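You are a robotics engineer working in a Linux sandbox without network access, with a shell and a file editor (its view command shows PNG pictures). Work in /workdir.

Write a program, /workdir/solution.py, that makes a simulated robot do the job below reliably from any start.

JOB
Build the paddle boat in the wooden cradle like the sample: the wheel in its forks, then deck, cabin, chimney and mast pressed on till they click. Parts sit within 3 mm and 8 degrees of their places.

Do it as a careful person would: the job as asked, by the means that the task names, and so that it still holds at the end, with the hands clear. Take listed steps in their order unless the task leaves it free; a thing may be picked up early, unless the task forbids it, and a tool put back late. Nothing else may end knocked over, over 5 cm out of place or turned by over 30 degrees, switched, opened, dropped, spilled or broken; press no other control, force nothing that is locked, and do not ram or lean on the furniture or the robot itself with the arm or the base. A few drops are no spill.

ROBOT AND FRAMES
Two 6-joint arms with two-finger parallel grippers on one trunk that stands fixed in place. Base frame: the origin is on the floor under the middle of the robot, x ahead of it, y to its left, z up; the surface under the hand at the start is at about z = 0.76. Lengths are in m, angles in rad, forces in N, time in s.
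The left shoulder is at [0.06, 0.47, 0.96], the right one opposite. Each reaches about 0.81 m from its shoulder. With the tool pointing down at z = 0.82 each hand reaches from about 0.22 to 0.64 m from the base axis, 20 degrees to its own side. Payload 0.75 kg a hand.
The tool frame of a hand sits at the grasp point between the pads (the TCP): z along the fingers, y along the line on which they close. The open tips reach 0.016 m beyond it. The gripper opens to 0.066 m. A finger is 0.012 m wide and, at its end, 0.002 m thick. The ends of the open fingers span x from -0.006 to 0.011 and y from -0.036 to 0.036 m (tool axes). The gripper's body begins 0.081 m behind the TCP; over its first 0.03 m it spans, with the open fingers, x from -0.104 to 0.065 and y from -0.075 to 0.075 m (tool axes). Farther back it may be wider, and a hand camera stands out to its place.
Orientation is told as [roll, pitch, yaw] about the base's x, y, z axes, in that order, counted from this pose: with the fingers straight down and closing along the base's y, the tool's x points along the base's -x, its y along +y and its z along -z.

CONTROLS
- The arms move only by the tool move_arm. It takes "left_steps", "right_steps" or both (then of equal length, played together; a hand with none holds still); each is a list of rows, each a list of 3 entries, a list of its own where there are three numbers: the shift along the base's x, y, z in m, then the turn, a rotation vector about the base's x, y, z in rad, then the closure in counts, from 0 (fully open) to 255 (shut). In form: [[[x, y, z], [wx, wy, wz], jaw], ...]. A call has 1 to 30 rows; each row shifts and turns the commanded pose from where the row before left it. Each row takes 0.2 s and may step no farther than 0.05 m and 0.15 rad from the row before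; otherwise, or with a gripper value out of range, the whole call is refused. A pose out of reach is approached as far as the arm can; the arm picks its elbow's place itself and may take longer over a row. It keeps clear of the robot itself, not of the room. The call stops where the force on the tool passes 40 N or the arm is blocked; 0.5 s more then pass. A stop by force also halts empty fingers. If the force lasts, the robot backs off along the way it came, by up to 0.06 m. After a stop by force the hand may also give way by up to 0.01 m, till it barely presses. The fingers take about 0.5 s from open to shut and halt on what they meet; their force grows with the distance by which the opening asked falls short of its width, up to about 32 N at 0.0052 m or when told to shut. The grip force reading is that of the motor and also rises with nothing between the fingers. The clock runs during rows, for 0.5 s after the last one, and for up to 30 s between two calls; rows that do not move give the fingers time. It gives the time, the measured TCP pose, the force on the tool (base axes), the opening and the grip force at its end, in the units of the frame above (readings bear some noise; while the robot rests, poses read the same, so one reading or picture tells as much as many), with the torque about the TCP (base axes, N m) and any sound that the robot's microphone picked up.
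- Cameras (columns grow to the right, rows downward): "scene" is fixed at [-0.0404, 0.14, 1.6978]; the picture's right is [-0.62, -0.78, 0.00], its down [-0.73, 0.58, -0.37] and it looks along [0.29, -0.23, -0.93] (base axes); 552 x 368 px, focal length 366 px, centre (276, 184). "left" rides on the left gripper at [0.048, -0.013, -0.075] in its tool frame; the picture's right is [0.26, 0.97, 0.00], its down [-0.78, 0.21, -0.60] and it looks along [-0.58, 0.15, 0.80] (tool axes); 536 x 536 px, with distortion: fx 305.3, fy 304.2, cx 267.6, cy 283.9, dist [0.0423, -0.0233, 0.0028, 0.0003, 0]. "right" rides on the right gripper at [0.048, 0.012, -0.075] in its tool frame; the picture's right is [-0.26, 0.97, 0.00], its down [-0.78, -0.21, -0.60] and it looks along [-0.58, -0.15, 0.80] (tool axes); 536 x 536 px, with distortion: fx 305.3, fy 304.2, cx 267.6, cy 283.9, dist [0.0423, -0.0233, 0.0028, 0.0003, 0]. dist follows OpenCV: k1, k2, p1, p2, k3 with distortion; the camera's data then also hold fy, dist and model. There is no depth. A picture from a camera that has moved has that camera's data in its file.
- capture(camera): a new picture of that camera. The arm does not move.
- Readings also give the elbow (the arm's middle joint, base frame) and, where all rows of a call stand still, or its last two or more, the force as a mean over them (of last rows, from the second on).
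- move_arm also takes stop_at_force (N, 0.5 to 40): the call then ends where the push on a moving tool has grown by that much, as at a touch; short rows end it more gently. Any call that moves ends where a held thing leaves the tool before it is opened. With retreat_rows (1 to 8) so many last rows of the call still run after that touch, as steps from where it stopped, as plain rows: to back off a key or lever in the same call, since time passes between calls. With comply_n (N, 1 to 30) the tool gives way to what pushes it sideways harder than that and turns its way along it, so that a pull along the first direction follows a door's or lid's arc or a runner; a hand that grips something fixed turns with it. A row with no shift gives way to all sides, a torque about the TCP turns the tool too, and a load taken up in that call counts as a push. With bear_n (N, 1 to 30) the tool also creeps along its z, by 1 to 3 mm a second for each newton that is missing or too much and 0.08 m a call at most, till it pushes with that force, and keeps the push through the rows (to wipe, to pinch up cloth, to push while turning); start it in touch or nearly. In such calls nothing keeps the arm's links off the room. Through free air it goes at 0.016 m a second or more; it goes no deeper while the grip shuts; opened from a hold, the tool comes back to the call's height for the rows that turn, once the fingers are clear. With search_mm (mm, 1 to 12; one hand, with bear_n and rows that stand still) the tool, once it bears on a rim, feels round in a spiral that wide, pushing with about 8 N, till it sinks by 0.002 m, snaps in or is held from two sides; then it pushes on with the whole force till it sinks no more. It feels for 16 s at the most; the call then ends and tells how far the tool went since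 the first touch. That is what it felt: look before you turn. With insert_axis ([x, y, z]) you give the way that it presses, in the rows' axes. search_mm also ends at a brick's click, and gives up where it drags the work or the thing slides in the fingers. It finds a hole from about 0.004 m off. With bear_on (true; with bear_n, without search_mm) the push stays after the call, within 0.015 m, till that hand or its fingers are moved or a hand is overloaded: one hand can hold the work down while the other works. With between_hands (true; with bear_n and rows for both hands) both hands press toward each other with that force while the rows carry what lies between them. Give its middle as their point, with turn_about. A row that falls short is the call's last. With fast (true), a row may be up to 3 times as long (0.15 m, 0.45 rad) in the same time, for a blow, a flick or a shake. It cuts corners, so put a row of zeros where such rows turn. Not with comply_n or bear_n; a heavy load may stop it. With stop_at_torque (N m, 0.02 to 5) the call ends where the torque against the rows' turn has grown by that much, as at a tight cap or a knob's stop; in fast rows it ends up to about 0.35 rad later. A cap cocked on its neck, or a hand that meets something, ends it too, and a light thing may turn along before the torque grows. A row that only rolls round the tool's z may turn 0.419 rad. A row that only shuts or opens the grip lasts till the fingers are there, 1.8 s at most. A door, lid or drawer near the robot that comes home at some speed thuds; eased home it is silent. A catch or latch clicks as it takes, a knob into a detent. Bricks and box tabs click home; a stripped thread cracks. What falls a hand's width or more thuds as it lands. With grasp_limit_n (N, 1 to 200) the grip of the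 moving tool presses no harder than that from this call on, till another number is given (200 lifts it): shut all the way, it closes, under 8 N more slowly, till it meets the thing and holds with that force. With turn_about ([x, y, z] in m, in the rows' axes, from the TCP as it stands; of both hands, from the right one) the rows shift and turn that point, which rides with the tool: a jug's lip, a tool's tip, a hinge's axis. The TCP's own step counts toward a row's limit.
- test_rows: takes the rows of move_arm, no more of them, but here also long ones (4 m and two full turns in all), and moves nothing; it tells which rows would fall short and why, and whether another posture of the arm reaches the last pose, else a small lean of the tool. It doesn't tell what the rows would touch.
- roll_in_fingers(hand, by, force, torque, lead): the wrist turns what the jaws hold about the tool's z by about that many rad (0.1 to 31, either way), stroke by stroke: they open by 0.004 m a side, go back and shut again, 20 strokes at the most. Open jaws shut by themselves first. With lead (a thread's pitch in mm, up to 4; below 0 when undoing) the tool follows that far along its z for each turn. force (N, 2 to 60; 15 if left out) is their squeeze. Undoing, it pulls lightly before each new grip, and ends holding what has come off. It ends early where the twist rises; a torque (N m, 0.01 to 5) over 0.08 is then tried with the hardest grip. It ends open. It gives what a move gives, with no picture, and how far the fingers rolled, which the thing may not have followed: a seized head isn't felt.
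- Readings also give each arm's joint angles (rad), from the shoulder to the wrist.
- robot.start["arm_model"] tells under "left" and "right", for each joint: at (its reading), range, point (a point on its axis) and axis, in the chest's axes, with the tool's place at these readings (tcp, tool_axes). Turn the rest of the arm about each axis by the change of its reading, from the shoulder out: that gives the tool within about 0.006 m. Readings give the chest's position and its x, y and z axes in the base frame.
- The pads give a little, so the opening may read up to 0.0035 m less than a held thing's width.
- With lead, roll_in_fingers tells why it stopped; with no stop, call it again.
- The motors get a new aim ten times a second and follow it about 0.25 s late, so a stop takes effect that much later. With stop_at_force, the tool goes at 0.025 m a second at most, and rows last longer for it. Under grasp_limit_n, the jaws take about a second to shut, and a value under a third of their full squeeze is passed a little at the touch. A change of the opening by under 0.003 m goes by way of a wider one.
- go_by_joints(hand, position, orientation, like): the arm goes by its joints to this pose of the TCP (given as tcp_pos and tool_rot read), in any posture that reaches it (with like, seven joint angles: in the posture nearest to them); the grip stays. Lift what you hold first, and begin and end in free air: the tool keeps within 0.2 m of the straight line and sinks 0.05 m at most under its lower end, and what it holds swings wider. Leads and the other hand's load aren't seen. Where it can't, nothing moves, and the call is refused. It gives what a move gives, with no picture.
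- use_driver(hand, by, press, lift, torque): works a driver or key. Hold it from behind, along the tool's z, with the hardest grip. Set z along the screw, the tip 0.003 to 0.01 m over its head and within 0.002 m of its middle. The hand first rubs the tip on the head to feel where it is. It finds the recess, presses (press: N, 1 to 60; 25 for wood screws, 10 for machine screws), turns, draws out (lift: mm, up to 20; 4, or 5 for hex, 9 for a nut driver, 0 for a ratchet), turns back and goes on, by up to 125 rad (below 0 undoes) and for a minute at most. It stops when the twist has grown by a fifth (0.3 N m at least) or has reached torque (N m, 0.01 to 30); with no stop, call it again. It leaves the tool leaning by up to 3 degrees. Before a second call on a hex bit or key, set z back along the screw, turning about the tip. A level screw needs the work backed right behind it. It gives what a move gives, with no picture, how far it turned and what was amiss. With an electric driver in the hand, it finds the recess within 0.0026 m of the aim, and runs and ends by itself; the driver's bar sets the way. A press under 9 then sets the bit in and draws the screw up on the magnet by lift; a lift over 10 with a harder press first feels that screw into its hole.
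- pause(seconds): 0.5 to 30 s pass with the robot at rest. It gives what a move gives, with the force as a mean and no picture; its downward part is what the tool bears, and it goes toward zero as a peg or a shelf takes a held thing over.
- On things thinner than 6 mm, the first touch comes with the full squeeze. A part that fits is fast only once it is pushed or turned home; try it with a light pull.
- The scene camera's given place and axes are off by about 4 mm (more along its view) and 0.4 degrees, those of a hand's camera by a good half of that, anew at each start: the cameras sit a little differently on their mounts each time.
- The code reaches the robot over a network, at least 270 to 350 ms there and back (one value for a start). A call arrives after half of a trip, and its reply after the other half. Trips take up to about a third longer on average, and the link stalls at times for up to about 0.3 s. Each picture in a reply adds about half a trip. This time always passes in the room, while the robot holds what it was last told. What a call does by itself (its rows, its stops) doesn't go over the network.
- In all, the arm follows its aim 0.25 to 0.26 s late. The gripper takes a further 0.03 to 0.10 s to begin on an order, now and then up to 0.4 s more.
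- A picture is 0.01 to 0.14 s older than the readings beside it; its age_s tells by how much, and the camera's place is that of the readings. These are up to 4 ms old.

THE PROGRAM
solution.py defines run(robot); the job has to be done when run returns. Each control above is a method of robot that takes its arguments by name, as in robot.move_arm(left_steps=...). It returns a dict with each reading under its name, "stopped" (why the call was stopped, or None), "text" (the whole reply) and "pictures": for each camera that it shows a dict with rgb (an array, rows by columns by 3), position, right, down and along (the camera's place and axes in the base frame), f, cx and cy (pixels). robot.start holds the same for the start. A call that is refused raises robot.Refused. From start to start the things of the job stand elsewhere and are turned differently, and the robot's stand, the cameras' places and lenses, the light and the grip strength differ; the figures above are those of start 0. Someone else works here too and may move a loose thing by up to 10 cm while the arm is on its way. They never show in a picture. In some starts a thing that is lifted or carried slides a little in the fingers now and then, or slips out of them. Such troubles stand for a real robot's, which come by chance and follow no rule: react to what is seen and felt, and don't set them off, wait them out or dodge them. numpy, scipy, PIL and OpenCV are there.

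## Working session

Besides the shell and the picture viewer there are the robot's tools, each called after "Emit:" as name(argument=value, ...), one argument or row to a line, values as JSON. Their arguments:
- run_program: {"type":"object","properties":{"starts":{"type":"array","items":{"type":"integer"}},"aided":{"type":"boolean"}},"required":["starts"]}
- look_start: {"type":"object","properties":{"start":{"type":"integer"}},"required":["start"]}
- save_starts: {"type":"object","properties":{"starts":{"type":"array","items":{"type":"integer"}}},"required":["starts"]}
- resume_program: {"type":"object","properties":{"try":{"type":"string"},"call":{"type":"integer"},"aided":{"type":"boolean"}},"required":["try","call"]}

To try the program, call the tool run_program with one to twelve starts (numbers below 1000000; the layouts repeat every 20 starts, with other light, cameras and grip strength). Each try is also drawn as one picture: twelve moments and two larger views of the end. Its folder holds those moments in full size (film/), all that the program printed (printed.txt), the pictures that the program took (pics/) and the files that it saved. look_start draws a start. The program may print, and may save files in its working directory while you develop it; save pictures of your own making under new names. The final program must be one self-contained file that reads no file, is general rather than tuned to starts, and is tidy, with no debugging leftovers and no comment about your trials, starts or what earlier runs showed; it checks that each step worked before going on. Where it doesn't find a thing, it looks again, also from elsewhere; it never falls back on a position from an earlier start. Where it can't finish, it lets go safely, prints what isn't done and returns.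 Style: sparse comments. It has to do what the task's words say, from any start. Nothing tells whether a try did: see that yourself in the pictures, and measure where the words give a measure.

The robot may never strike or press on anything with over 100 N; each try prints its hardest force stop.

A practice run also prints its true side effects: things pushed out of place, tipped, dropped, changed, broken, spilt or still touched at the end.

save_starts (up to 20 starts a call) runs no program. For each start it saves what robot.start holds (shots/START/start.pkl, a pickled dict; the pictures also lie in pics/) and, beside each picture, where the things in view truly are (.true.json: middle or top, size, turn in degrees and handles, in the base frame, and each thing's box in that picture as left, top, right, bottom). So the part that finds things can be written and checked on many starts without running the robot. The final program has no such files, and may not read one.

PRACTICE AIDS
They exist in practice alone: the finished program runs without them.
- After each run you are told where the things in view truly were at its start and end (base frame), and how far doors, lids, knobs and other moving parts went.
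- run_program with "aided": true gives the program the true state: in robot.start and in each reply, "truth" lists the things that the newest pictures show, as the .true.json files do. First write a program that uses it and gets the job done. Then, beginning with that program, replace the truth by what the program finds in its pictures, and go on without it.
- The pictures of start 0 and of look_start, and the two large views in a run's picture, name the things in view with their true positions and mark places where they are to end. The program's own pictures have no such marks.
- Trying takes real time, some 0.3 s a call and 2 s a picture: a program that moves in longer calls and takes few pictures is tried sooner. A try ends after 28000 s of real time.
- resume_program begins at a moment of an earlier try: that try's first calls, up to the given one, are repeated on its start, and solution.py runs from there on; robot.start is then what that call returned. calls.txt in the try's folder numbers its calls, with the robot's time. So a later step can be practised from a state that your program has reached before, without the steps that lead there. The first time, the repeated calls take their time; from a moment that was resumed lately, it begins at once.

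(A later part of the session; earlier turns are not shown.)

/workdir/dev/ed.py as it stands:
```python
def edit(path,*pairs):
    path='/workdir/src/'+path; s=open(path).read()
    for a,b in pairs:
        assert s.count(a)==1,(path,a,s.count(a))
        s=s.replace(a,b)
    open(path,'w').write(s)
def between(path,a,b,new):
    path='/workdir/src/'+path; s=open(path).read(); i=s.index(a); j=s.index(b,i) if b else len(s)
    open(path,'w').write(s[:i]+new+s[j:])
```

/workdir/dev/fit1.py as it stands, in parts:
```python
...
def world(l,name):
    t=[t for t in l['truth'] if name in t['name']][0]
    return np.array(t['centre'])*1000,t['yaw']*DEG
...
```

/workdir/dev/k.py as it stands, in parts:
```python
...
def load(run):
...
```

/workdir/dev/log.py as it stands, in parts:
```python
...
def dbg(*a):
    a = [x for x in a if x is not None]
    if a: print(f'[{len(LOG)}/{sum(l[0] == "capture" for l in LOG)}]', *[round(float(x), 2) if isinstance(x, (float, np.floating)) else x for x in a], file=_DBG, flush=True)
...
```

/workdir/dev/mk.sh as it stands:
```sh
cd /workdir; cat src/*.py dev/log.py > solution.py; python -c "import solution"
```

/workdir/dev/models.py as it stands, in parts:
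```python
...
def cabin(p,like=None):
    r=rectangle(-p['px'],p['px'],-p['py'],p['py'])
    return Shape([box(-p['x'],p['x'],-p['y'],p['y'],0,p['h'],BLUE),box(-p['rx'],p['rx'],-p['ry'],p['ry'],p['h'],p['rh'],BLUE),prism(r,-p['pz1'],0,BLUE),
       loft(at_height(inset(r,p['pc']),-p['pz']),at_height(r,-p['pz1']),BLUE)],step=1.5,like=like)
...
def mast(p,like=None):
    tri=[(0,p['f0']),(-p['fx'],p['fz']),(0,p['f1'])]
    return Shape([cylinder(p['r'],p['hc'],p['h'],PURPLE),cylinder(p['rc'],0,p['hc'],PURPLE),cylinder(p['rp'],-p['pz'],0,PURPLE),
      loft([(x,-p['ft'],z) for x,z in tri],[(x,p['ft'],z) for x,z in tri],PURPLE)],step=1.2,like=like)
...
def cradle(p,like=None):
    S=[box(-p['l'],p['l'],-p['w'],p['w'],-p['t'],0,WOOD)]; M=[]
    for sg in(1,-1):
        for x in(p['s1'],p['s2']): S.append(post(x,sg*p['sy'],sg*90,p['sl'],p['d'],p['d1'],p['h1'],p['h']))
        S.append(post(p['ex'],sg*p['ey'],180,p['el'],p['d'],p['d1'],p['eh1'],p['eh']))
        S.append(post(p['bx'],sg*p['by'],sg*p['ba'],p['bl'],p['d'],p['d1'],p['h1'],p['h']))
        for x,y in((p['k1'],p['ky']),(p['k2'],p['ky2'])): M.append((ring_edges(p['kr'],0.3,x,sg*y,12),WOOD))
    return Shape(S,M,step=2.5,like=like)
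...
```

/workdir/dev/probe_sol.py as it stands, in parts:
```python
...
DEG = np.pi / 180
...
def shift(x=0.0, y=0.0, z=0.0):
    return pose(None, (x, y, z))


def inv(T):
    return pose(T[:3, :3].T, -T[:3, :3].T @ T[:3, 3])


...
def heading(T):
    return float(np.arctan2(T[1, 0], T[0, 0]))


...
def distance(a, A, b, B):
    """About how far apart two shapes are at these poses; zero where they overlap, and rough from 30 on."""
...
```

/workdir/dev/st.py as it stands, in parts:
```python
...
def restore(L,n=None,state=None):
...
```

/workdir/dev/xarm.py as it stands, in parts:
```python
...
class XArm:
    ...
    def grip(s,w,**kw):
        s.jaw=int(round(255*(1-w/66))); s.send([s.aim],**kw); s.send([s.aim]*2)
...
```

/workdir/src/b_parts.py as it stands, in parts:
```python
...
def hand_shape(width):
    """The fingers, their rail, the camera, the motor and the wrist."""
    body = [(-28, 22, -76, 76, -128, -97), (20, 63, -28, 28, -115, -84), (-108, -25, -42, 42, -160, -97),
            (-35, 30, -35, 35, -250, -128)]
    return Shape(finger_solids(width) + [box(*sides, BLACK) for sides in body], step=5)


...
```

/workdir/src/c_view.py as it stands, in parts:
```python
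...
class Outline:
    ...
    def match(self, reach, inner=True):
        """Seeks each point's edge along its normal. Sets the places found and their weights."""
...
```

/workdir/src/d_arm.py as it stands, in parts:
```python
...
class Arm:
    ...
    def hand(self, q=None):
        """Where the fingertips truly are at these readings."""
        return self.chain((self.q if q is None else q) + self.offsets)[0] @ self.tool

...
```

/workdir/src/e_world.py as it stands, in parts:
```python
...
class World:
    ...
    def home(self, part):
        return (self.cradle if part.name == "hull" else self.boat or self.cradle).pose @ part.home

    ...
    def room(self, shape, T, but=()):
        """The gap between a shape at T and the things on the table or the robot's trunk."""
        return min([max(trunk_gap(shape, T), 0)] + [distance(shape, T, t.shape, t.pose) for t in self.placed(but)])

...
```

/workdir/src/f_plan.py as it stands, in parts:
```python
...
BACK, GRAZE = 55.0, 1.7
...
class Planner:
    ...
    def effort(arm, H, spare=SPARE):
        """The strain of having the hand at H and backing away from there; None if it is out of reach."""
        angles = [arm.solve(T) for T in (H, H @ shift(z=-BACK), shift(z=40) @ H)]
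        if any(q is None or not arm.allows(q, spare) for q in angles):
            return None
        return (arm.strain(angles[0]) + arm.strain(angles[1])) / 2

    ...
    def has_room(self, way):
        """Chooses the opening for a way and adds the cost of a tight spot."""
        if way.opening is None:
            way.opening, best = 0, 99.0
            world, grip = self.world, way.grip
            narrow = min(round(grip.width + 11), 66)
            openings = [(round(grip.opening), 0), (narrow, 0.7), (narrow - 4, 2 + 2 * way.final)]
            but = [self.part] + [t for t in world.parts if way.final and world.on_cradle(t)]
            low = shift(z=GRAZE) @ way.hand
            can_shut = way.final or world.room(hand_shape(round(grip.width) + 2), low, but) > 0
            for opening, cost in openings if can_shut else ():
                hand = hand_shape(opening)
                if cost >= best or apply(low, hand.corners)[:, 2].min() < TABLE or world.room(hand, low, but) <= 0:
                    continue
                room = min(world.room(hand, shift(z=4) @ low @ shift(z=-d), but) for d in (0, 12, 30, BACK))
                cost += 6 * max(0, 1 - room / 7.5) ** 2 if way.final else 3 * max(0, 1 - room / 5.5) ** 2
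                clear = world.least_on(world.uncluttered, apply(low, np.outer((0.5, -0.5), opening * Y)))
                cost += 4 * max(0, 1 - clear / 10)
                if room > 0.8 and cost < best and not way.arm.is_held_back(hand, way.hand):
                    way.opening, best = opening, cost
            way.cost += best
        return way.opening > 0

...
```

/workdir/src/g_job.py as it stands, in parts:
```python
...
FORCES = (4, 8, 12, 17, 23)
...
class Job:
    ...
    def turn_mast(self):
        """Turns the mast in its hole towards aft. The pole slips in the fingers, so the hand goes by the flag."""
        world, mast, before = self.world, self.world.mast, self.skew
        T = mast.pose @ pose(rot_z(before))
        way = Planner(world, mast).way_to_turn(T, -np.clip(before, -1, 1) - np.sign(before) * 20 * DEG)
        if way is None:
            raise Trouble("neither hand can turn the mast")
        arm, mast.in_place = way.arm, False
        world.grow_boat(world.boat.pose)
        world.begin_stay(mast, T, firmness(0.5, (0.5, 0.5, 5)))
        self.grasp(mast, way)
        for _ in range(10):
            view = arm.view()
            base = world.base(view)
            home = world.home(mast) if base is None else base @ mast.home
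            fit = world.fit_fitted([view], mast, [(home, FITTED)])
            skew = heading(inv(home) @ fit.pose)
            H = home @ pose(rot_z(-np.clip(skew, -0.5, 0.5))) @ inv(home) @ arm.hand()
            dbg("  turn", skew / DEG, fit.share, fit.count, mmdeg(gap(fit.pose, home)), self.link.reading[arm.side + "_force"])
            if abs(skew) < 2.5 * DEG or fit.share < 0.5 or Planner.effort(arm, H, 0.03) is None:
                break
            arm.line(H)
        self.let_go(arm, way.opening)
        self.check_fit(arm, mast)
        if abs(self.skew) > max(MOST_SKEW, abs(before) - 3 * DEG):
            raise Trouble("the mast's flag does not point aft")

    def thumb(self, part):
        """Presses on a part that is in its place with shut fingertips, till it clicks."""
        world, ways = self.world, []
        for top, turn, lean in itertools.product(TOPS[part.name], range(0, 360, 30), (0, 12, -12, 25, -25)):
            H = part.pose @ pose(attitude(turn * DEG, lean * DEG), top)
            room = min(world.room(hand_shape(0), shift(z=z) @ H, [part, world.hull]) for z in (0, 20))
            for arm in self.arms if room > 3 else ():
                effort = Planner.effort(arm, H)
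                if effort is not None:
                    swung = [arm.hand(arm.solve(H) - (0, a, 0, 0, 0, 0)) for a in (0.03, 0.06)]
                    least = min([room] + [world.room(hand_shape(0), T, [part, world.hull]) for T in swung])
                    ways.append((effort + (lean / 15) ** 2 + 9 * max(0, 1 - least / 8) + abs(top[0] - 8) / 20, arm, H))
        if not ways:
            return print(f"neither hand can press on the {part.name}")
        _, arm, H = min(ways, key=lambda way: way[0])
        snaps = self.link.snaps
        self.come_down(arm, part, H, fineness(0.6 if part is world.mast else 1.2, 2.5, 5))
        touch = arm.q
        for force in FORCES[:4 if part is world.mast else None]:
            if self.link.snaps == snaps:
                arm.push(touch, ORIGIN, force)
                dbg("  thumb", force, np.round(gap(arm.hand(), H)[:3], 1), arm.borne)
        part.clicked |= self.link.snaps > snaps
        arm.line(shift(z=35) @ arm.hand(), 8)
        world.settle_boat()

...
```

```bash
cd /workdir; for s in 6200 6201 6202 6204; do echo == $s; awk '/turn /{f=1} f' runs/058_start$s/dbg.txt | grep -E 'heard|fingertips|sits' | tr '\n' ';' | sed 's/  */ /g'; echo; done; echo; awk '/chimney/{f=1} /## skew/{f=0} f' runs/058_start6201/dbg.txt | grep -v review
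```

```text
== 6200
[284/95] heard pop;[292/99] mast sits [-0.1 0.3 1. 0.5 0. -1.1] 0.92 snaps 4 pops 1;[296/100] fingertips on mast [-0.6 -0.2 1.1] 2.5;[298/100] heard snap;[305/101] fingertips on mast [0.1 0.8 0.3] 3.0;[314/102] fingertips on chimney [-0.8 0.5 0.6] 5.4;[325/103] fingertips on cabin [0.7 1.7 1.7] 6.8;[335/104] fingertips on deck [0.8 1.7 2.5] 4.5;
== 6201
[458/157] heard pop;[466/161] mast sits [-0.5 -0.3 0.7 -0.2 0.3 0.5] 0.97 snaps 4 pops 1;[471/162] heard snap;[471/162] fingertips on mast [ 1.6 -1.4 0.7] 1.1;[478/163] fingertips on mast [-1.2 1.7 0.4] 0.6;[489/164] fingertips on chimney [ 0.2 -1.6 2.2] 3.5;[495/164] heard pop;[499/165] fingertips on cabin [ 1.4 -0.9 3.4] 4.2;[509/166] fingertips on deck [ 0.8 -0.8 2.7] 5.6;[523/167] fingertips on mast [ 0.1 -0.8 1.2] 0.7;[532/168] fingertips on chimney [ 0.1 -0.4 2.3] 4.6;[535/168] heard snap;
== 6202
[328/109] heard pop;[330/110] heard snap;[335/112] mast sits [ -0. -0.1 0.1 -0.1 -0.1 -24.1] 0.8 snaps 5 pops 1;[360/122] mast sits [ 0. -0. 0.5 0.1 0. -2. ] 0.97 snaps 5 pops 1;[371/123] fingertips on mast [-0.1 -0.6 1.4] 1.8;[380/124] fingertips on chimney [ 0.8 -0.9 1.8] 2.4;[390/125] fingertips on cabin [ 0.5 -0.4 3.3] 4.4;[401/126] fingertips on deck [ 1.2 -1.1 3.5] 4.6;
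== 6204
[365/119] heard pop;[371/122] mast sits [ 0.3 -0.2 0.1 -0.1 -0.1 -0.4] 0.98 snaps 4 pops 1;[376/123] heard snap;[376/123] fingertips on mast [0.1 0.6 0.1] 4.0;[389/124] fingertips on mast [0.1 0.6 1.5] 2.7;[398/125] fingertips on chimney [ 0.8 -0. 0.9] 4.5;[408/126] fingertips on cabin [-0.4 0.4 1.5] 4.9;[419/127] fingertips on deck [ 0.4 -1. 1.9] 2.5;

[251/88] chimney right right True 8.6
[259/90]   at grip 0 [ 0.1 -1.3 -0.7 -0.3  0.4 -0.5]
[266/93]   watched [-0.3 -1.1  0.9  1.2  0.1 -0.9] 0.9
[266/93]   look 16.83
[272/95]   watched [-0.4  0.2  0.3 -0.3 -0.7  0.3] 0.94
[272/95]   look 1.8
[275/97]   watched [-0.1 -0.   0.1  0.   0.1 -0. ] 0.94
[275/97]   look 0.88
[276/97]   down [2.1 1.6 3.9] [-12.2, -14.0, 5.0] 4
[277/97]   down [2.5 1.5 4. ] [3.1, 4.4, 2.1] 8
[278/97]   down [2.6 1.5 3.8] [0.7, 0.9, 6.5] 12
[279/97]   down [2.6 1.6 3.6] [1.9, 2.6, 11.7] 17
[280/97]   down [2.7 1.4 3.5] [0.8, 0.8, 12.3] 23
[282/99]   watched [ 0.   0.4  0.1 -0.5  0.3  0.4] 0.95
[282/99]   seen [  1.    0.9   3.6  -0.7   1.2 121.5]
[288/101]   chimney sits [ -4.9  -0.5   3.2   2.7   3.8 121.5] 0.41 snaps 2 pops 0
[288/101] !! the chimney does not sit in its place
[294/103]   seat [ -2.5 -12.4   8.1 -20.2  -0.7   3.8] 0.86 719
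[300/106]   seat [ -2.5 -12.3   8.3 -20.   -0.6   3.8] 0.9 1266
[300/106] !! the boat does not sit in the cradle
[304/108] chimney left left False 4.7
[312/110]   at grip 1 [ 1.7 -2.6  6.3 -0.2 -0.1 -0.1]
[312/110] !! something keeps the fingers from the chimney
[328/117] hull left 2.7
[335/119]   at grip 0 [ 0.7 -1.5  0.7 -0.  -0.2  0. ]
[349/123] hull left left True 0.8
[356/125]   at grip 0 [ 1.4 -0.4  1.2  0.1 -0.6  0.2]
[363/128]   look 5.33
[367/129]   look 0.65
[368/129]   down [0.7 0.6 2.8] [-10.8, 12.6, 6.1] 4
[369/129]   down [0.4 1.3 2.5] [-4.0, 3.5, 0.0] 8
[370/129]   down [-0.1  1.9  0.8] [5.6, -7.1, 5.0] 12
[375/131]   hull sits [-0.2 -0.9  0.1 -0.9  0.2 -0.1] 0.83 snaps 2 pops 0
[379/133]   seat [-0.2 -0.8  0.4 -0.6  0.  -0.1] 0.88 816
[379/133]   seeking chimney
[389/137]   heard snap
[389/137]   fingertips on chimney [-0.5  0.4 -0. ] 0.1
[489/164]   fingertips on chimney [ 0.2 -1.6  2.2] 3.5
[490/164]   thumb 4 [-0.7 -1.8  2.1] 0.1
[491/164]   thumb 8 [-0.9 -1.7  1.9] 1.1
[492/164]   thumb 12 [-1.6 -1.2  0. ] 5.8
[493/164]   thumb 17 [-1.7 -1.  -0.2] 7.9
[494/164]   thumb 23 [-1.8 -0.7 -0.3] 12.0
[495/164]   heard pop
[499/165]   fingertips on cabin [ 1.4 -0.9  3.4] 4.2
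[500/165]   thumb 4 [ 1.2 -0.9  3.1] 5.3
[501/165]   thumb 8 [ 1.1 -0.9  3. ] 7.6
[502/165]   thumb 12 [ 0.7 -0.6  3. ] 6.3
[503/165]   thumb 17 [ 0.7 -0.5  2.9] 12.3
[504/165]   thumb 23 [ 0.6 -0.3  2.9] 13.1
[509/166]   fingertips on deck [ 0.8 -0.8  2.7] 5.6
[510/166]   thumb 4 [ 1.1 -0.9  3.1] 1.2
[511/166]   thumb 8 [ 1.3 -1.1  2.7] 9.2
[512/166]   thumb 12 [ 1.4 -1.2  2.8] 10.2
[513/166]   thumb 17 [ 1.2 -1.2  2.7] 12.9
[514/166]   thumb 23 [ 0.9 -1.1  2.6] 14.8
[523/167]   fingertips on mast [ 0.1 -0.8  1.2] 0.7
[524/167]   thumb 4 [-0.5 -0.4  0.9] 4.4
[525/167]   thumb 8 [-0.3 -0.7  0.7] 7.7
[526/167]   thumb 12 [-0.4 -0.7  0.5] 13.8
[527/167]   thumb 17 [-0.7 -0.4  0.5] 15.7
[532/168]   fingertips on chimney [ 0.1 -0.4  2.3] 4.6
[533/168]   thumb 4 [-0.9 -0.9  1.9] 2.3
[534/168]   thumb 8 [-1.7 -0.1  0.2] 3.7
[535/168]   heard snap
[535/168]   thumb 12 [-1.6  0.  -0.1] 8.7
[540/170]   seat [-1.2 -1.   0.5 -0.4  0.1  0.1] 0.92 1112
[540/170]   flag 1.21 0.96
```

```bash
cd /workdir; cat > dev/t30.py <<'EOF'
import glob,re,collections
C=collections.Counter()
for f in sorted(glob.glob('/workdir/runs/0[3-9]*/dbg.txt')+glob.glob('/workdir/runs/0[23]*/printed.txt')):
    L=[re.match(r'\[(\d+)/\d+\]\s+(.*)',l) for l in open(f)]; L=[(int(m[1]),m[2]) for m in L if m]
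    for i,(n,t) in enumerate(L):
        m=re.match(r'fingertips on (\w+)',t)
        if not m: continue
        part=m[1]; ev=[]; last=n; force=0
        if i and L[i-1][0]==n and 'heard' in L[i-1][1]: ev.append((L[i-1][1].split()[-1],0))
        for k,(n2,t2) in enumerate(L[i+1:i+12]):
            if n2>last+1: break
            if t2.startswith('thumb'): last=n2; force=int(t2.split()[1])
            elif 'heard' in t2:
                nx=L[i+2+k] if i+2+k<len(L) else (0,'')
                ev.append((t2.split()[-1],int(nx[1].split()[1]) if nx[0]==n2 and nx[1].startswith('thumb') else 'lift'))
            else: break
        for e in ev or [('none',force)]: C[part,e[0],str(e[1])]+=1
for k in sorted(C): print(k,C[k])
EOF
python dev/t30.py; grep -l "heard pop" runs/04[2-9]*/dbg.txt runs/05[0-5]*/dbg.txt; ls -d runs/04[2-9]* runs/05[0-5]* | wc -l
```

```text
('cabin', 'none', '0') 12
('cabin', 'none', '23') 25
('cabin', 'snap', '0') 3
('cabin', 'snap', '12') 1
('cabin', 'snap', '4') 1
('chimney', 'none', '0') 1
('chimney', 'none', '23') 21
('chimney', 'pop', 'lift') 2
('chimney', 'snap', '0') 4
('chimney', 'snap', '12') 2
('chimney', 'snap', '4') 1
('deck', 'none', '0') 3
('deck', 'none', '23') 16
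('deck', 'snap', '0') 24
('deck', 'snap', '12') 7
('deck', 'snap', '17') 2
('deck', 'snap', '4') 11
('deck', 'snap', '8') 13
('mast', 'none', '0') 5
('mast', 'none', '17') 15
('mast', 'pop', '17') 6
('mast', 'pop', 'lift') 2
('mast', 'snap', '0') 3
('mast', 'snap', '8') 2
('wheel', 'none', '0') 4
runs/042_start121/dbg.txt
runs/042_start143/dbg.txt
runs/043_start2137/dbg.txt
runs/043_start2239/dbg.txt
runs/055_start6106/dbg.txt
78
```

```bash
cd /workdir/dev; python - <<'EOF'
from k import *
L=load('058_start6201')
for i in range(274,290):
    n,k,r=L['log'][i]
    if n!='capture': print(i,[ (s,len(v)) for s,v in k.items() if 'steps' in s],r['right_tcp_pos'],r['right_tool_rot'],r['right_gripper_width'],r['right_gripper_force'],r['right_force'],r.get('heard'),r['stopped'])
    else: print(i,'capture',k)
EOF
python st.py 058_start6201 "[95,96,97,98,99,100,101,102]" 400 4 full
```

```text
274 capture {'camera': 'right'}
275 [('right_steps', 7)] [0.4227, 0.0861, 0.8381] [-0.126, -0.656, 1.726] 0.0168 32.7 [-12.2, -14.0, 5.0] None None
276 [('right_steps', 3)] [0.423, 0.086, 0.8382] [-0.129, -0.654, 1.733] 0.0168 32.7 [3.1, 4.4, 2.1] None None
277 [('right_steps', 3)] [0.4231, 0.0859, 0.838] [-0.129, -0.656, 1.733] 0.0168 32.7 [0.7, 0.9, 6.5] None None
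278 [('right_steps', 3)] [0.4231, 0.086, 0.8378] [-0.129, -0.656, 1.733] 0.0168 32.7 [1.9, 2.6, 11.7] None None
279 [('right_steps', 3)] [0.4232, 0.0858, 0.8377] [-0.129, -0.656, 1.733] 0.0168 33.2 [0.8, 0.8, 12.3] None None
280 capture {'camera': 'left'}
281 capture {'camera': 'right'}
282 [('left_steps', 21)] [0.4228, 0.0854, 0.8374] [-0.129, -0.654, 1.735] 0.0168 32.5 [-0.4, 2.3, 13.1] None None
283 [('right_steps', 5)] [0.4235, 0.086, 0.8373] [-0.138, -0.656, 1.74] 0.0389 0.0 [6.8, 9.3, 0.5] None None
284 [('right_steps', 7)] [0.4272, 0.0497, 0.8734] [-0.134, -0.651, 1.733] 0.0389 0.0 [12.4, 13.8, -3.6] None None
285 capture {'camera': 'right'}
286 [('right_steps', 25)] [0.3705, 0.082, 0.8964] [0.075, 0.572, -2.492] 0.0659 0.0 [-6.5, -15.3, 0.4] None None
287 capture {'camera': 'right'}
288 [('right_steps', 30)] [0.3108, -0.3996, 0.9978] [-0.056, -0.028, 0.632] 0.0659 0.0 [9.7, 3.1, 1.4] None None
289 [('right_steps', 1)] [0.3104, -0.4, 0.9975] [-0.056, -0.028, 0.63] 0.0659 0.0 [8.2, 3.1, 0.6] None None
```

View /workdir/pics/z.png

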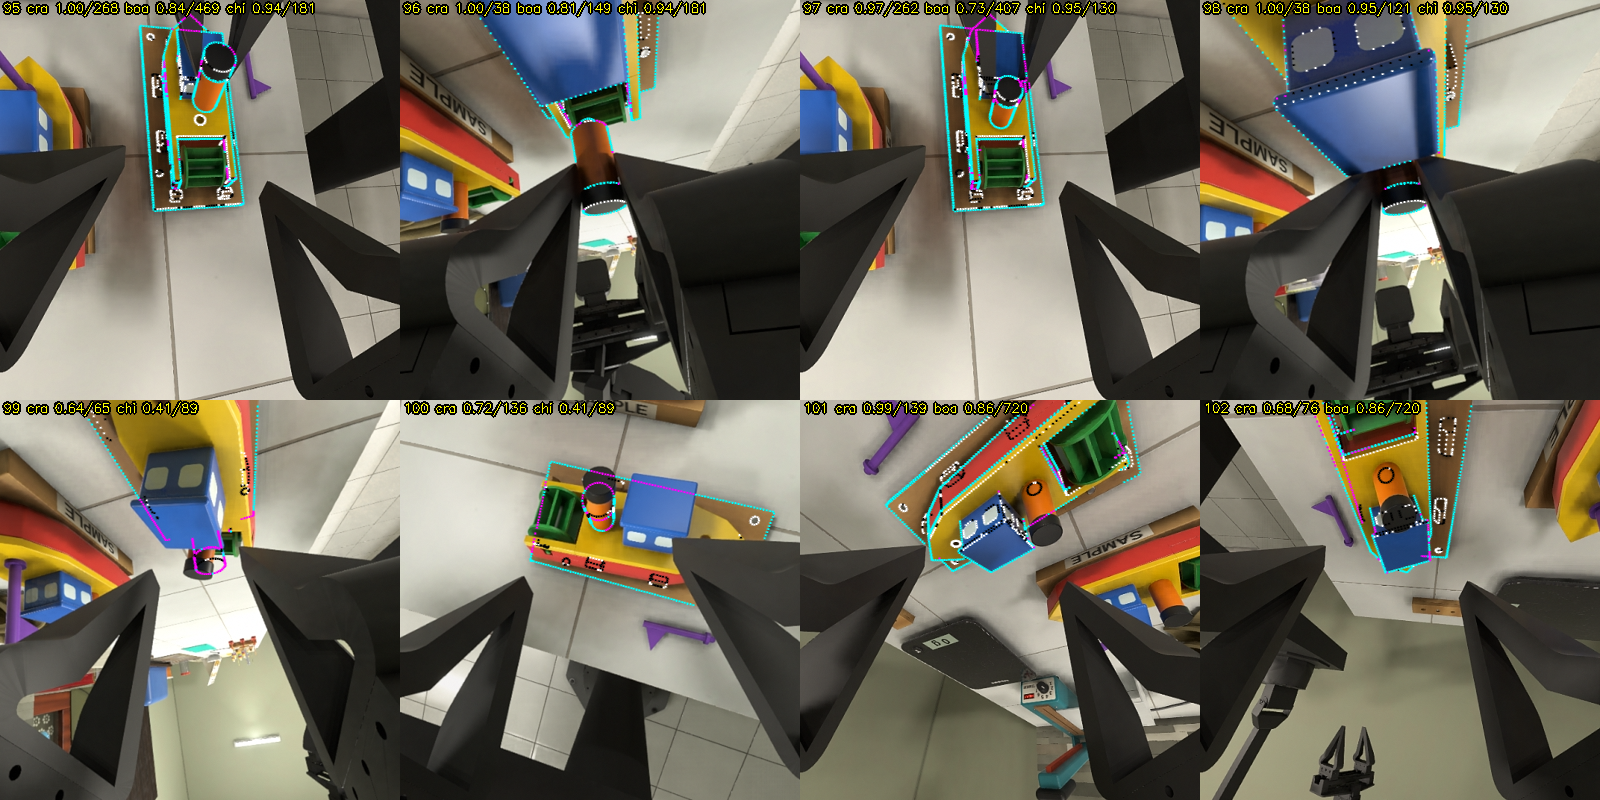

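```bash
cd /workdir/dev; cat > t31.py <<'EOF'
from st import *
L=load('058_start6201'); job=restore(L,98); W=job.world; arm=W.arms[1]
H=arm.hand(); print('as held',[ (w,round(distance(hand_shape(w),H,W.cabin.shape,W.cabin.pose),1)) for w in (17,19,28,40)], inv(arm.grip)[:3,3], np.degrees(np.arccos(-H[2,2])))
# all final grips: gap of the shut hand to the parts that are on by then
P=W.parts
for k,part in enumerate(P):
    others=[(p.shape,p.home) for p in P[:k]]+[(W.cradle.shape,np.eye(4))]
    out={}
    for g in part.grips:
        if not g.fits: continue
        for S in part.twins:
            H=part.home@S@g.pose; tilt=round(np.degrees(np.arccos(np.clip(-H[2,2],-1,1))))
            if tilt>43 or abs(H[2,1])>0.3: continue
            a=min(distance(hand_shape(round(g.width)),H,*o) for o in others); b=min(distance(hand_shape(round(g.opening)),shift(z=GRAZE)@H,*o) for o in others)
            out.setdefault(tilt,[]).append((round(a,1),round(b,1)))
    print(part.name); 
    for t in sorted(out): print('  ',t,sorted(set(out[t]))[:14])
EOF
python t31.py
```

```text
as held [(17, 0.5), (19, 0.8), (28, 1.1), (40, 2.2)] [-1.62 -1.81 20.16] 38.82330731592495
hull
   0 [(12.7, 13.5), (13.3, 13.6)]
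   10 [(11.1, 11.8), (11.4, 11.9), (12.5, 12.8), (13.2, 13.2)]
   20 [(9.6, 9.9), (9.9, 10.4), (10.9, 11.2), (11.6, 11.6)]
   30 [(8.0, 8.2), (8.7, 8.7), (9.5, 9.5), (10.1, 10.2)]
   40 [(5.9, 7.2), (5.9, 7.6), (7.5, 8.6), (7.5, 9.2)]
wheel
   0 [(6.3, 8.0)]
   10 [(4.8, 6.5), (5.2, 6.5), (5.2, 6.9)]
   20 [(3.7, 5.1), (3.7, 5.2), (3.8, 4.9), (3.8, 5.4)]
   30 [(2.5, 3.0), (2.5, 3.2), (2.5, 3.3), (2.5, 3.5)]
   40 [(1.5, 1.6), (1.5, 1.7), (1.5, 1.8)]
deck
   0 [(1.6, 5.6)]
   10 [(0.7, 5.5)]
   20 [(0.0, 5.4), (0.0, 5.5)]
   30 [(0.0, 5.5)]
   40 [(0.0, 5.2), (0.0, 5.5)]
cabin
   0 [(9.4, 11.1)]
   10 [(7.6, 9.1), (7.6, 9.2), (7.8, 10.1), (8.0, 9.3), (8.0, 9.6)]
   20 [(6.6, 9.0), (6.7, 7.8), (6.7, 8.0), (6.9, 8.0), (6.9, 8.4), (7.0, 9.0), (7.1, 8.9)]
   30 [(6.7, 7.0), (6.7, 7.2), (6.7, 7.3), (6.7, 7.8)]
   40 [(6.2, 6.2), (6.2, 6.6), (6.2, 6.7), (6.2, 7.1)]
chimney
   0 [(1.1, 0.0), (1.2, 0.0), (1.5, 0.0), (1.6, 0.0), (1.7, 0.0), (1.8, 0.0), (1.9, 0.0), (2.0, 0.0), (2.4, 0.0), (3.7, 3.6), (5.3, 4.2), (6.4, 7.0), (7.9, 8.8)]
   10 [(0.0, 0.0), (0.3, 0.0), (0.6, 0.0), (0.8, 0.0), (1.1, 0.0), (1.7, 0.0), (1.9, 0.0), (2.0, 2.5), (2.1, 0.0), (2.2, 0.0), (2.5, 0.0), (2.6, 0.0), (2.7, 0.0), (3.1, 0.0)]
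   20 [(0.0, 0.0), (0.6, 0.7), (1.1, 0.0), (1.9, 3.5), (2.1, 1.4), (2.2, 0.0), (2.4, 0.0), (2.5, 0.0), (2.9, 0.0), (3.1, 0.0), (3.3, 5.2), (3.6, 0.0), (3.7, 0.0), (3.8, 0.0)]
   30 [(0.0, 0.0), (0.0, 3.2), (0.3, 0.0), (1.3, 3.6), (2.6, 0.0), (2.9, 0.0), (3.2, 0.0), (3.4, 0.0), (3.7, 0.0), (4.1, 0.0), (4.4, 0.0), (4.5, 0.0), (5.4, 1.1), (5.7, 1.3)]
   40 [(0.0, 0.0), (0.0, 3.2), (3.1, 0.0), (3.3, 0.0), (4.1, 0.0), (4.8, 0.0), (4.9, 0.0), (5.2, 0.0), (6.1, 1.6), (6.1, 1.7), (7.1, 1.6), (7.1, 1.7), (8.9, 6.9), (9.1, 7.2)]
mast
   0 [(18.1, 19.8)]
   10 [(17.2, 18.9), (19.0, 20.7)]
   20 [(16.4, 18.1), (19.8, 21.5)]
   30 [(15.6, 17.3), (20.6, 22.3)]
```

```bash
cd /workdir/dev; grep -n "can_shut" ../src/f_plan.py; grep -n "FORCES" ../src/g_job.py; cat t6.py
```

```text
68:            can_shut = way.final or world.room(hand_shape(round(grip.width) + 2), low, but) > 0
69:            for opening, cost in openings if can_shut else ():
13:FORCES = (4, 8, 12, 17, 23)
330:        for force in FORCES:
468:        for force in FORCES[:4 if part is world.mast else None]:
from k import *
class R:
    def __init__(s,n): s.start=start(n)
def true_world(n):
    r=R(n); link=Link(r); arms=[Arm(link,s) for s in('left','right')]; W=World(link,arms); T=truth(n); v=View(r.start['pictures']['scene'])
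    b=np.array(T['boat']['centre'])*1000; Rz=rot_z(-np.pi/2)
    W.sample.pose=W.sample.resting(Rz,b[0],b[1],TABLE); W.cradle.pose=pose(Rz,(b[0]-130,b[1]-63.5,770)); W.rack.pose=pose(Rz,(b[0]-80,b[1]-302,773.6))
    W.locate_roughly(W.rack,[v]) or setattr(W.rack,'pose',pose(Rz,(b[0]-80,b[1]-302,773.6)))
    for p in W.parts:
        if p.name not in T: W.locate_roughly(p,[v]); continue
        t=T[p.name]; c=np.array(t['centre'])*1000
        R0=p.rests[1 if p is W.chimney and t['tilt']>45 else 0]
        if p in(W.mast,W.wheel):
            cs=W.candidates(v,p,c,50)
            Rr=cs[0][1][:3,:3] if cs and p is W.wheel else rot_z(heading(cs[0][1]@inv(pose(R0))) if cs else 0)@R0
        else: Rr=rot_z(t['yaw']*DEG)@R0
        p.pose=p.resting(Rr,c[0],c[1],t['foot_top_z'][0]*1000 if p is not W.mast else (770 if c[2]>771 else 760))
    W.note_table([v]); W.table[:]=np.maximum(W.table,0)
    return W
def say(w): return f"{w.arm.side[0]}{np.degrees(np.arccos(-w.hand[2,2])):.0f}/{w.arm.solve(w.hand)[2]:.1f}"
if __name__=='__main__':
  for n in eval(sys.argv[1]):
    W=true_world(n); out=[]; t0=time.time()
    def do(p,aside=False):
        for k in range(3):
            try: pl=Planner(W,p).plan(aside)
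            except Trouble as e: out.append(p.name[:2]+' FAIL'); break
            if pl is None or pl.end is None: out.append(p.name[:2]+(' NONE' if pl is None else ' PICK '+say(pl.pick))); break
            out.append(f"{p.name[:2]} {say(pl.pick)}{'~' if pl.meeting else '>'}{say(pl.end)}{'' if pl.end.final else '_'}({pl.cost:.1f})")
            p.pose=pl.end.pose
            if aside: return
            if pl.end.final: break
        p.pose=W.home(p); p.in_place=True
    for p in W.parts[1:]:
        if p.pose is not None and W.on_cradle(p): do(p,True)
    for p in W.parts:
        if p.pose is not None: do(p)
    print(n,np.round(W.cradle.pose[:2,3]),' '.join(out),f'{time.time()-t0:.0f}s',flush=True)
```

```bash
cd /workdir/dev; rm -rf ../keep/src058; cp -r ../src ../keep/src058; cat > e5.py <<'EOF'
from ed import *
edit('f_plan.py',
('''            can_shut = way.final or world.room(hand_shape(round(grip.width) + 2), low, but) > 0
            for opening, cost in openings if can_shut else ():
''','''            shut = world.room(hand_shape(round(grip.width) + 2), low, but + [world.hull] * way.final)
            for opening, cost in openings if shut > 3 * way.final else ():
'''),
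('''                cost += 6 * max(0, 1 - room / 7.5) ** 2 if way.final else 3 * max(0, 1 - room / 5.5) ** 2
''','''                cost += 6 * max(0, 1 - min(room, shut + 1) / 7.5) ** 2 if way.final else 3 * max(0, 1 - room / 5.5) ** 2
'''))
edit('g_job.py',
('''        for force in FORCES[:4 if part is world.mast else None]:
''','''        for force in FORCES[:{"chimney": 4, "mast": 4 - part.clicked}.get(part.name)]:
'''),
('''        arm, mast.in_place = way.arm, False
''','''        arm, skew, mast.in_place = way.arm, before, False
'''),
('''            skew = heading(inv(home) @ fit.pose)
            H = home''','''            last, skew = skew, heading(inv(home) @ fit.pose)
            H = home'''),
('''            if abs(skew) < 2.5 * DEG or fit.share < 0.5 or Planner.effort(arm, H, 0.03) is None:
''','''            unsure = fit.share < 0.5 or abs(skew - last) > 55 * DEG
            if unsure or abs(skew) < 2.5 * DEG or Planner.effort(arm, H, 0.03) is None:
'''))
EOF
python e5.py; awk 'length>120 && !/dbg2?\(/{print FILENAME": "FNR}' ../src/*.py
(SRC=/workdir/keep/src058 timeout 560 python t6.py "range(20)" > /tmp/p_old.txt 2>&1 &); timeout 560 python t6.py "range(20)" > /tmp/p_new.txt 2>&1; sleep 8; paste -d'\n' <(grep -oE '^[0-9]+ |ch [^ ]+( [lr][^ ]+)?|ma [^ ]+' /tmp/p_old.txt | tr '\n' ' ' | sed -E 's/ ([0-9]+)  /\n\1 /g') <(grep -oE '^[0-9]+ |ch [^ ]+( [lr][^ ]+)?|ma [^ ]+' /tmp/p_new.txt | tr '\n' ' ' | sed -E 's/ ([0-9]+)  /\n\1 /g'); diff <(sed -E 's/ ch .*//' /tmp/p_old.txt) <(sed -E 's/ ch .*//' /tmp/p_new.txt)
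```

```text
0  ma r22/1.3>r22/1.2_(2.9) ch r10/2.2>r10/1.4(0.4) ma l2/1.8~r0/1.5(5.7)
0  ma r22/1.3>r22/1.2_(2.9) ch r10/2.2>r10/1.4(0.4) ma l2/1.8~r0/1.5(5.7)
1 ma l22/1.2>l22/1.5_(4.1) ch r40/1.0>r40/1.0(8.6) ma l2/1.2~r20/1.0(8.2)
1 ma l22/1.2>l22/1.5_(4.1) ch r40/1.0>r40/1.2_(4.7) ch l10/1.8>l10/1.3(0.3) ma l2/1.2~r20/1.0(8.2)
2 ch l30/1.1>l30/1.6(3.4) ma r2/1.4~l20/1.2(7.6)
2 ch l30/1.1>l30/1.6(3.4) ma r2/1.4~l20/1.2(7.6)
3 ch l0/1.3>l0/1.5_(0.1) ch l10/1.7>l10/1.3(0.3) ma r6/0.9~l20/1.1(9.6)
3 ch l0/1.3>l0/1.5_(0.1) ch l10/1.7>l10/1.3(0.3) ma r6/0.9~l20/1.1(9.6)
4 ma l2/1.3>l2/2.1_(1.2) ch l30/0.9>l30/1.9(4.6) ma l2/2.1~r30/1.2(7.4)
4 ma l2/1.3>l2/2.1_(1.2) ch l30/0.9>l30/1.9(4.6) ma l2/2.1~r30/1.2(7.4)
5 ma r2/1.5>r2/1.3_(0.1) ch r10/1.4>r10/1.4(0.3) ma r2/1.3~l20/1.0(7.7)
5 ma r2/1.5>r2/1.3_(0.1) ch r10/1.4>r10/1.4(0.3) ma r2/1.3~l20/1.0(7.7)
6 ma r2/1.6>r2/1.1_(1.9) ch r10/1.6>r10/1.2(0.6) ma l2/1.2~r0/1.3(5.9)
6 ma r2/1.6>r2/1.1_(1.9) ch r10/1.6>r10/1.2(0.6) ma l2/1.2~r0/1.3(5.9)
7 ch l20/1.2>l20/1.8(1.5) ma PICK
7 ch l20/1.2>l20/1.8(1.5) ma PICK
8 ch r10/1.1>r10/1.1(1.2) ma r2/1.6~l20/1.3(6.7)
8 ch r10/1.1>r10/1.1(1.2) ma r2/1.6~l20/1.3(6.7)
9 ma r2/1.5>r2/1.3_(0.1) ch r1/1.8~l10/1.3(11.4) ma r2/1.3~l20/1.0(7.7)
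9 ma r2/1.5>r2/1.3_(0.1) ch r1/1.8~l10/1.3(11.4) ma r2/1.3~l20/1.0(7.7)
10 ch l0/1.4>l0/1.4(0.0) ma l6/1.5~r20/1.2(8.2)
10 ch l0/1.4>l0/1.4(0.0) ma l6/1.5~r20/1.2(8.2)
11 ma l22/2.0>l22/1.1_(2.3) ch l0/1.5>l0/1.6(0.0) ma r2/1.0~l10/1.4(6.6)
11 ma l22/2.0>l22/1.1_(2.3) ch l0/1.5>l0/1.6(0.0) ma r2/1.0~l10/1.4(6.6)
12 ch r20/1.7>r20/1.1(2.2) ma r2/1.4~l20/1.1(7.1)
12 ch r20/1.7>r20/1.1(2.2) ma r2/1.4~l20/1.1(7.1)
13 ch l10/1.3>l10/1.3(0.3) ma r2/1.6~l20/1.1(8.6)
13 ch l10/1.3>l10/1.3(0.3) ma r2/1.6~l20/1.1(8.6)
14 ch l10/1.1>l10/1.7(0.9) ma r23/1.0~l20/1.6(9.2)
14 ch l10/1.1>l10/1.7(0.9) ma r23/1.0~l20/1.6(9.2)
15 ma l2/1.1>l2/1.9_(5.0) ch l10/1.3>l10/1.5(0.3) ma l2/2.0~r0/1.3(5.5)
15 ma l2/1.1>l2/1.9_(5.0) ch l10/1.3>l10/1.5(0.3) ma l2/2.0~r0/1.3(5.5)
16 ch l0/1.3>l0/1.6(0.0) ma r2/1.5~l10/1.4(5.7)
16 ch l0/1.3>l0/1.6(0.0) ma r2/1.5~l10/1.4(5.7)
17 ch l0/1.3>l0/1.4_(0.1) ma r22/1.0>r22/1.0_(3.8) ch l10/1.6>l10/1.3(0.3) ma r23/1.1~l20/1.2(9.4)
17 ch l0/1.3>l0/1.4_(0.1) ma r22/1.0>r22/1.0_(3.8) ch l10/1.6>l10/1.3(0.3) ma r23/1.1~l20/1.2(9.4)
18 ma l2/1.1>l2/2.0_(0.7) ch l20/1.0>l20/1.8(2.1) ma l2/2.0~r10/1.2(6.0)
18 ma l2/1.1>l2/2.0_(0.7) ch l20/1.0>l20/1.8(2.1) ma l2/2.0~r10/1.2(6.0)
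19 ma l2/1.3>l2/1.9_(0.1) ch l30/1.1>l30/1.8(3.4) ma l2/1.9~r30/0.9(9.0) 
19 ma l2/1.3>l2/1.9_(0.1) ch l30/1.1>l30/1.8(3.4) ma l2/1.9~r30/0.9(9.0) 
```

```bash
cd /workdir/dev; cat > e6.py <<'EOF'
from ed import *
edit('g_job.py',
('''        touch = arm.q
        for force in FORCES[:{"chimney": 4, "mast": 4 - part.clicked}.get(part.name)]:
            if self.link.snaps == snaps:
''','''        touch, most = arm.q, max(MOST_FORCE[part.name], 0 if part.clicked else 17)
        for force in FORCES:
            if self.link.snaps == snaps and force <= most:
'''),
('''FORCES = (4, 8, 12, 17, 23)
''','''FORCES = (4, 8, 12, 17, 23)
MOST_FORCE = {"deck": 23, "cabin": 23, "chimney": 17, "mast": 12}
'''))
EOF
python e6.py; cd ..; sh dev/mk.sh; echo "inject(0.16)" >> solution.py
```

```text
(no output)
```

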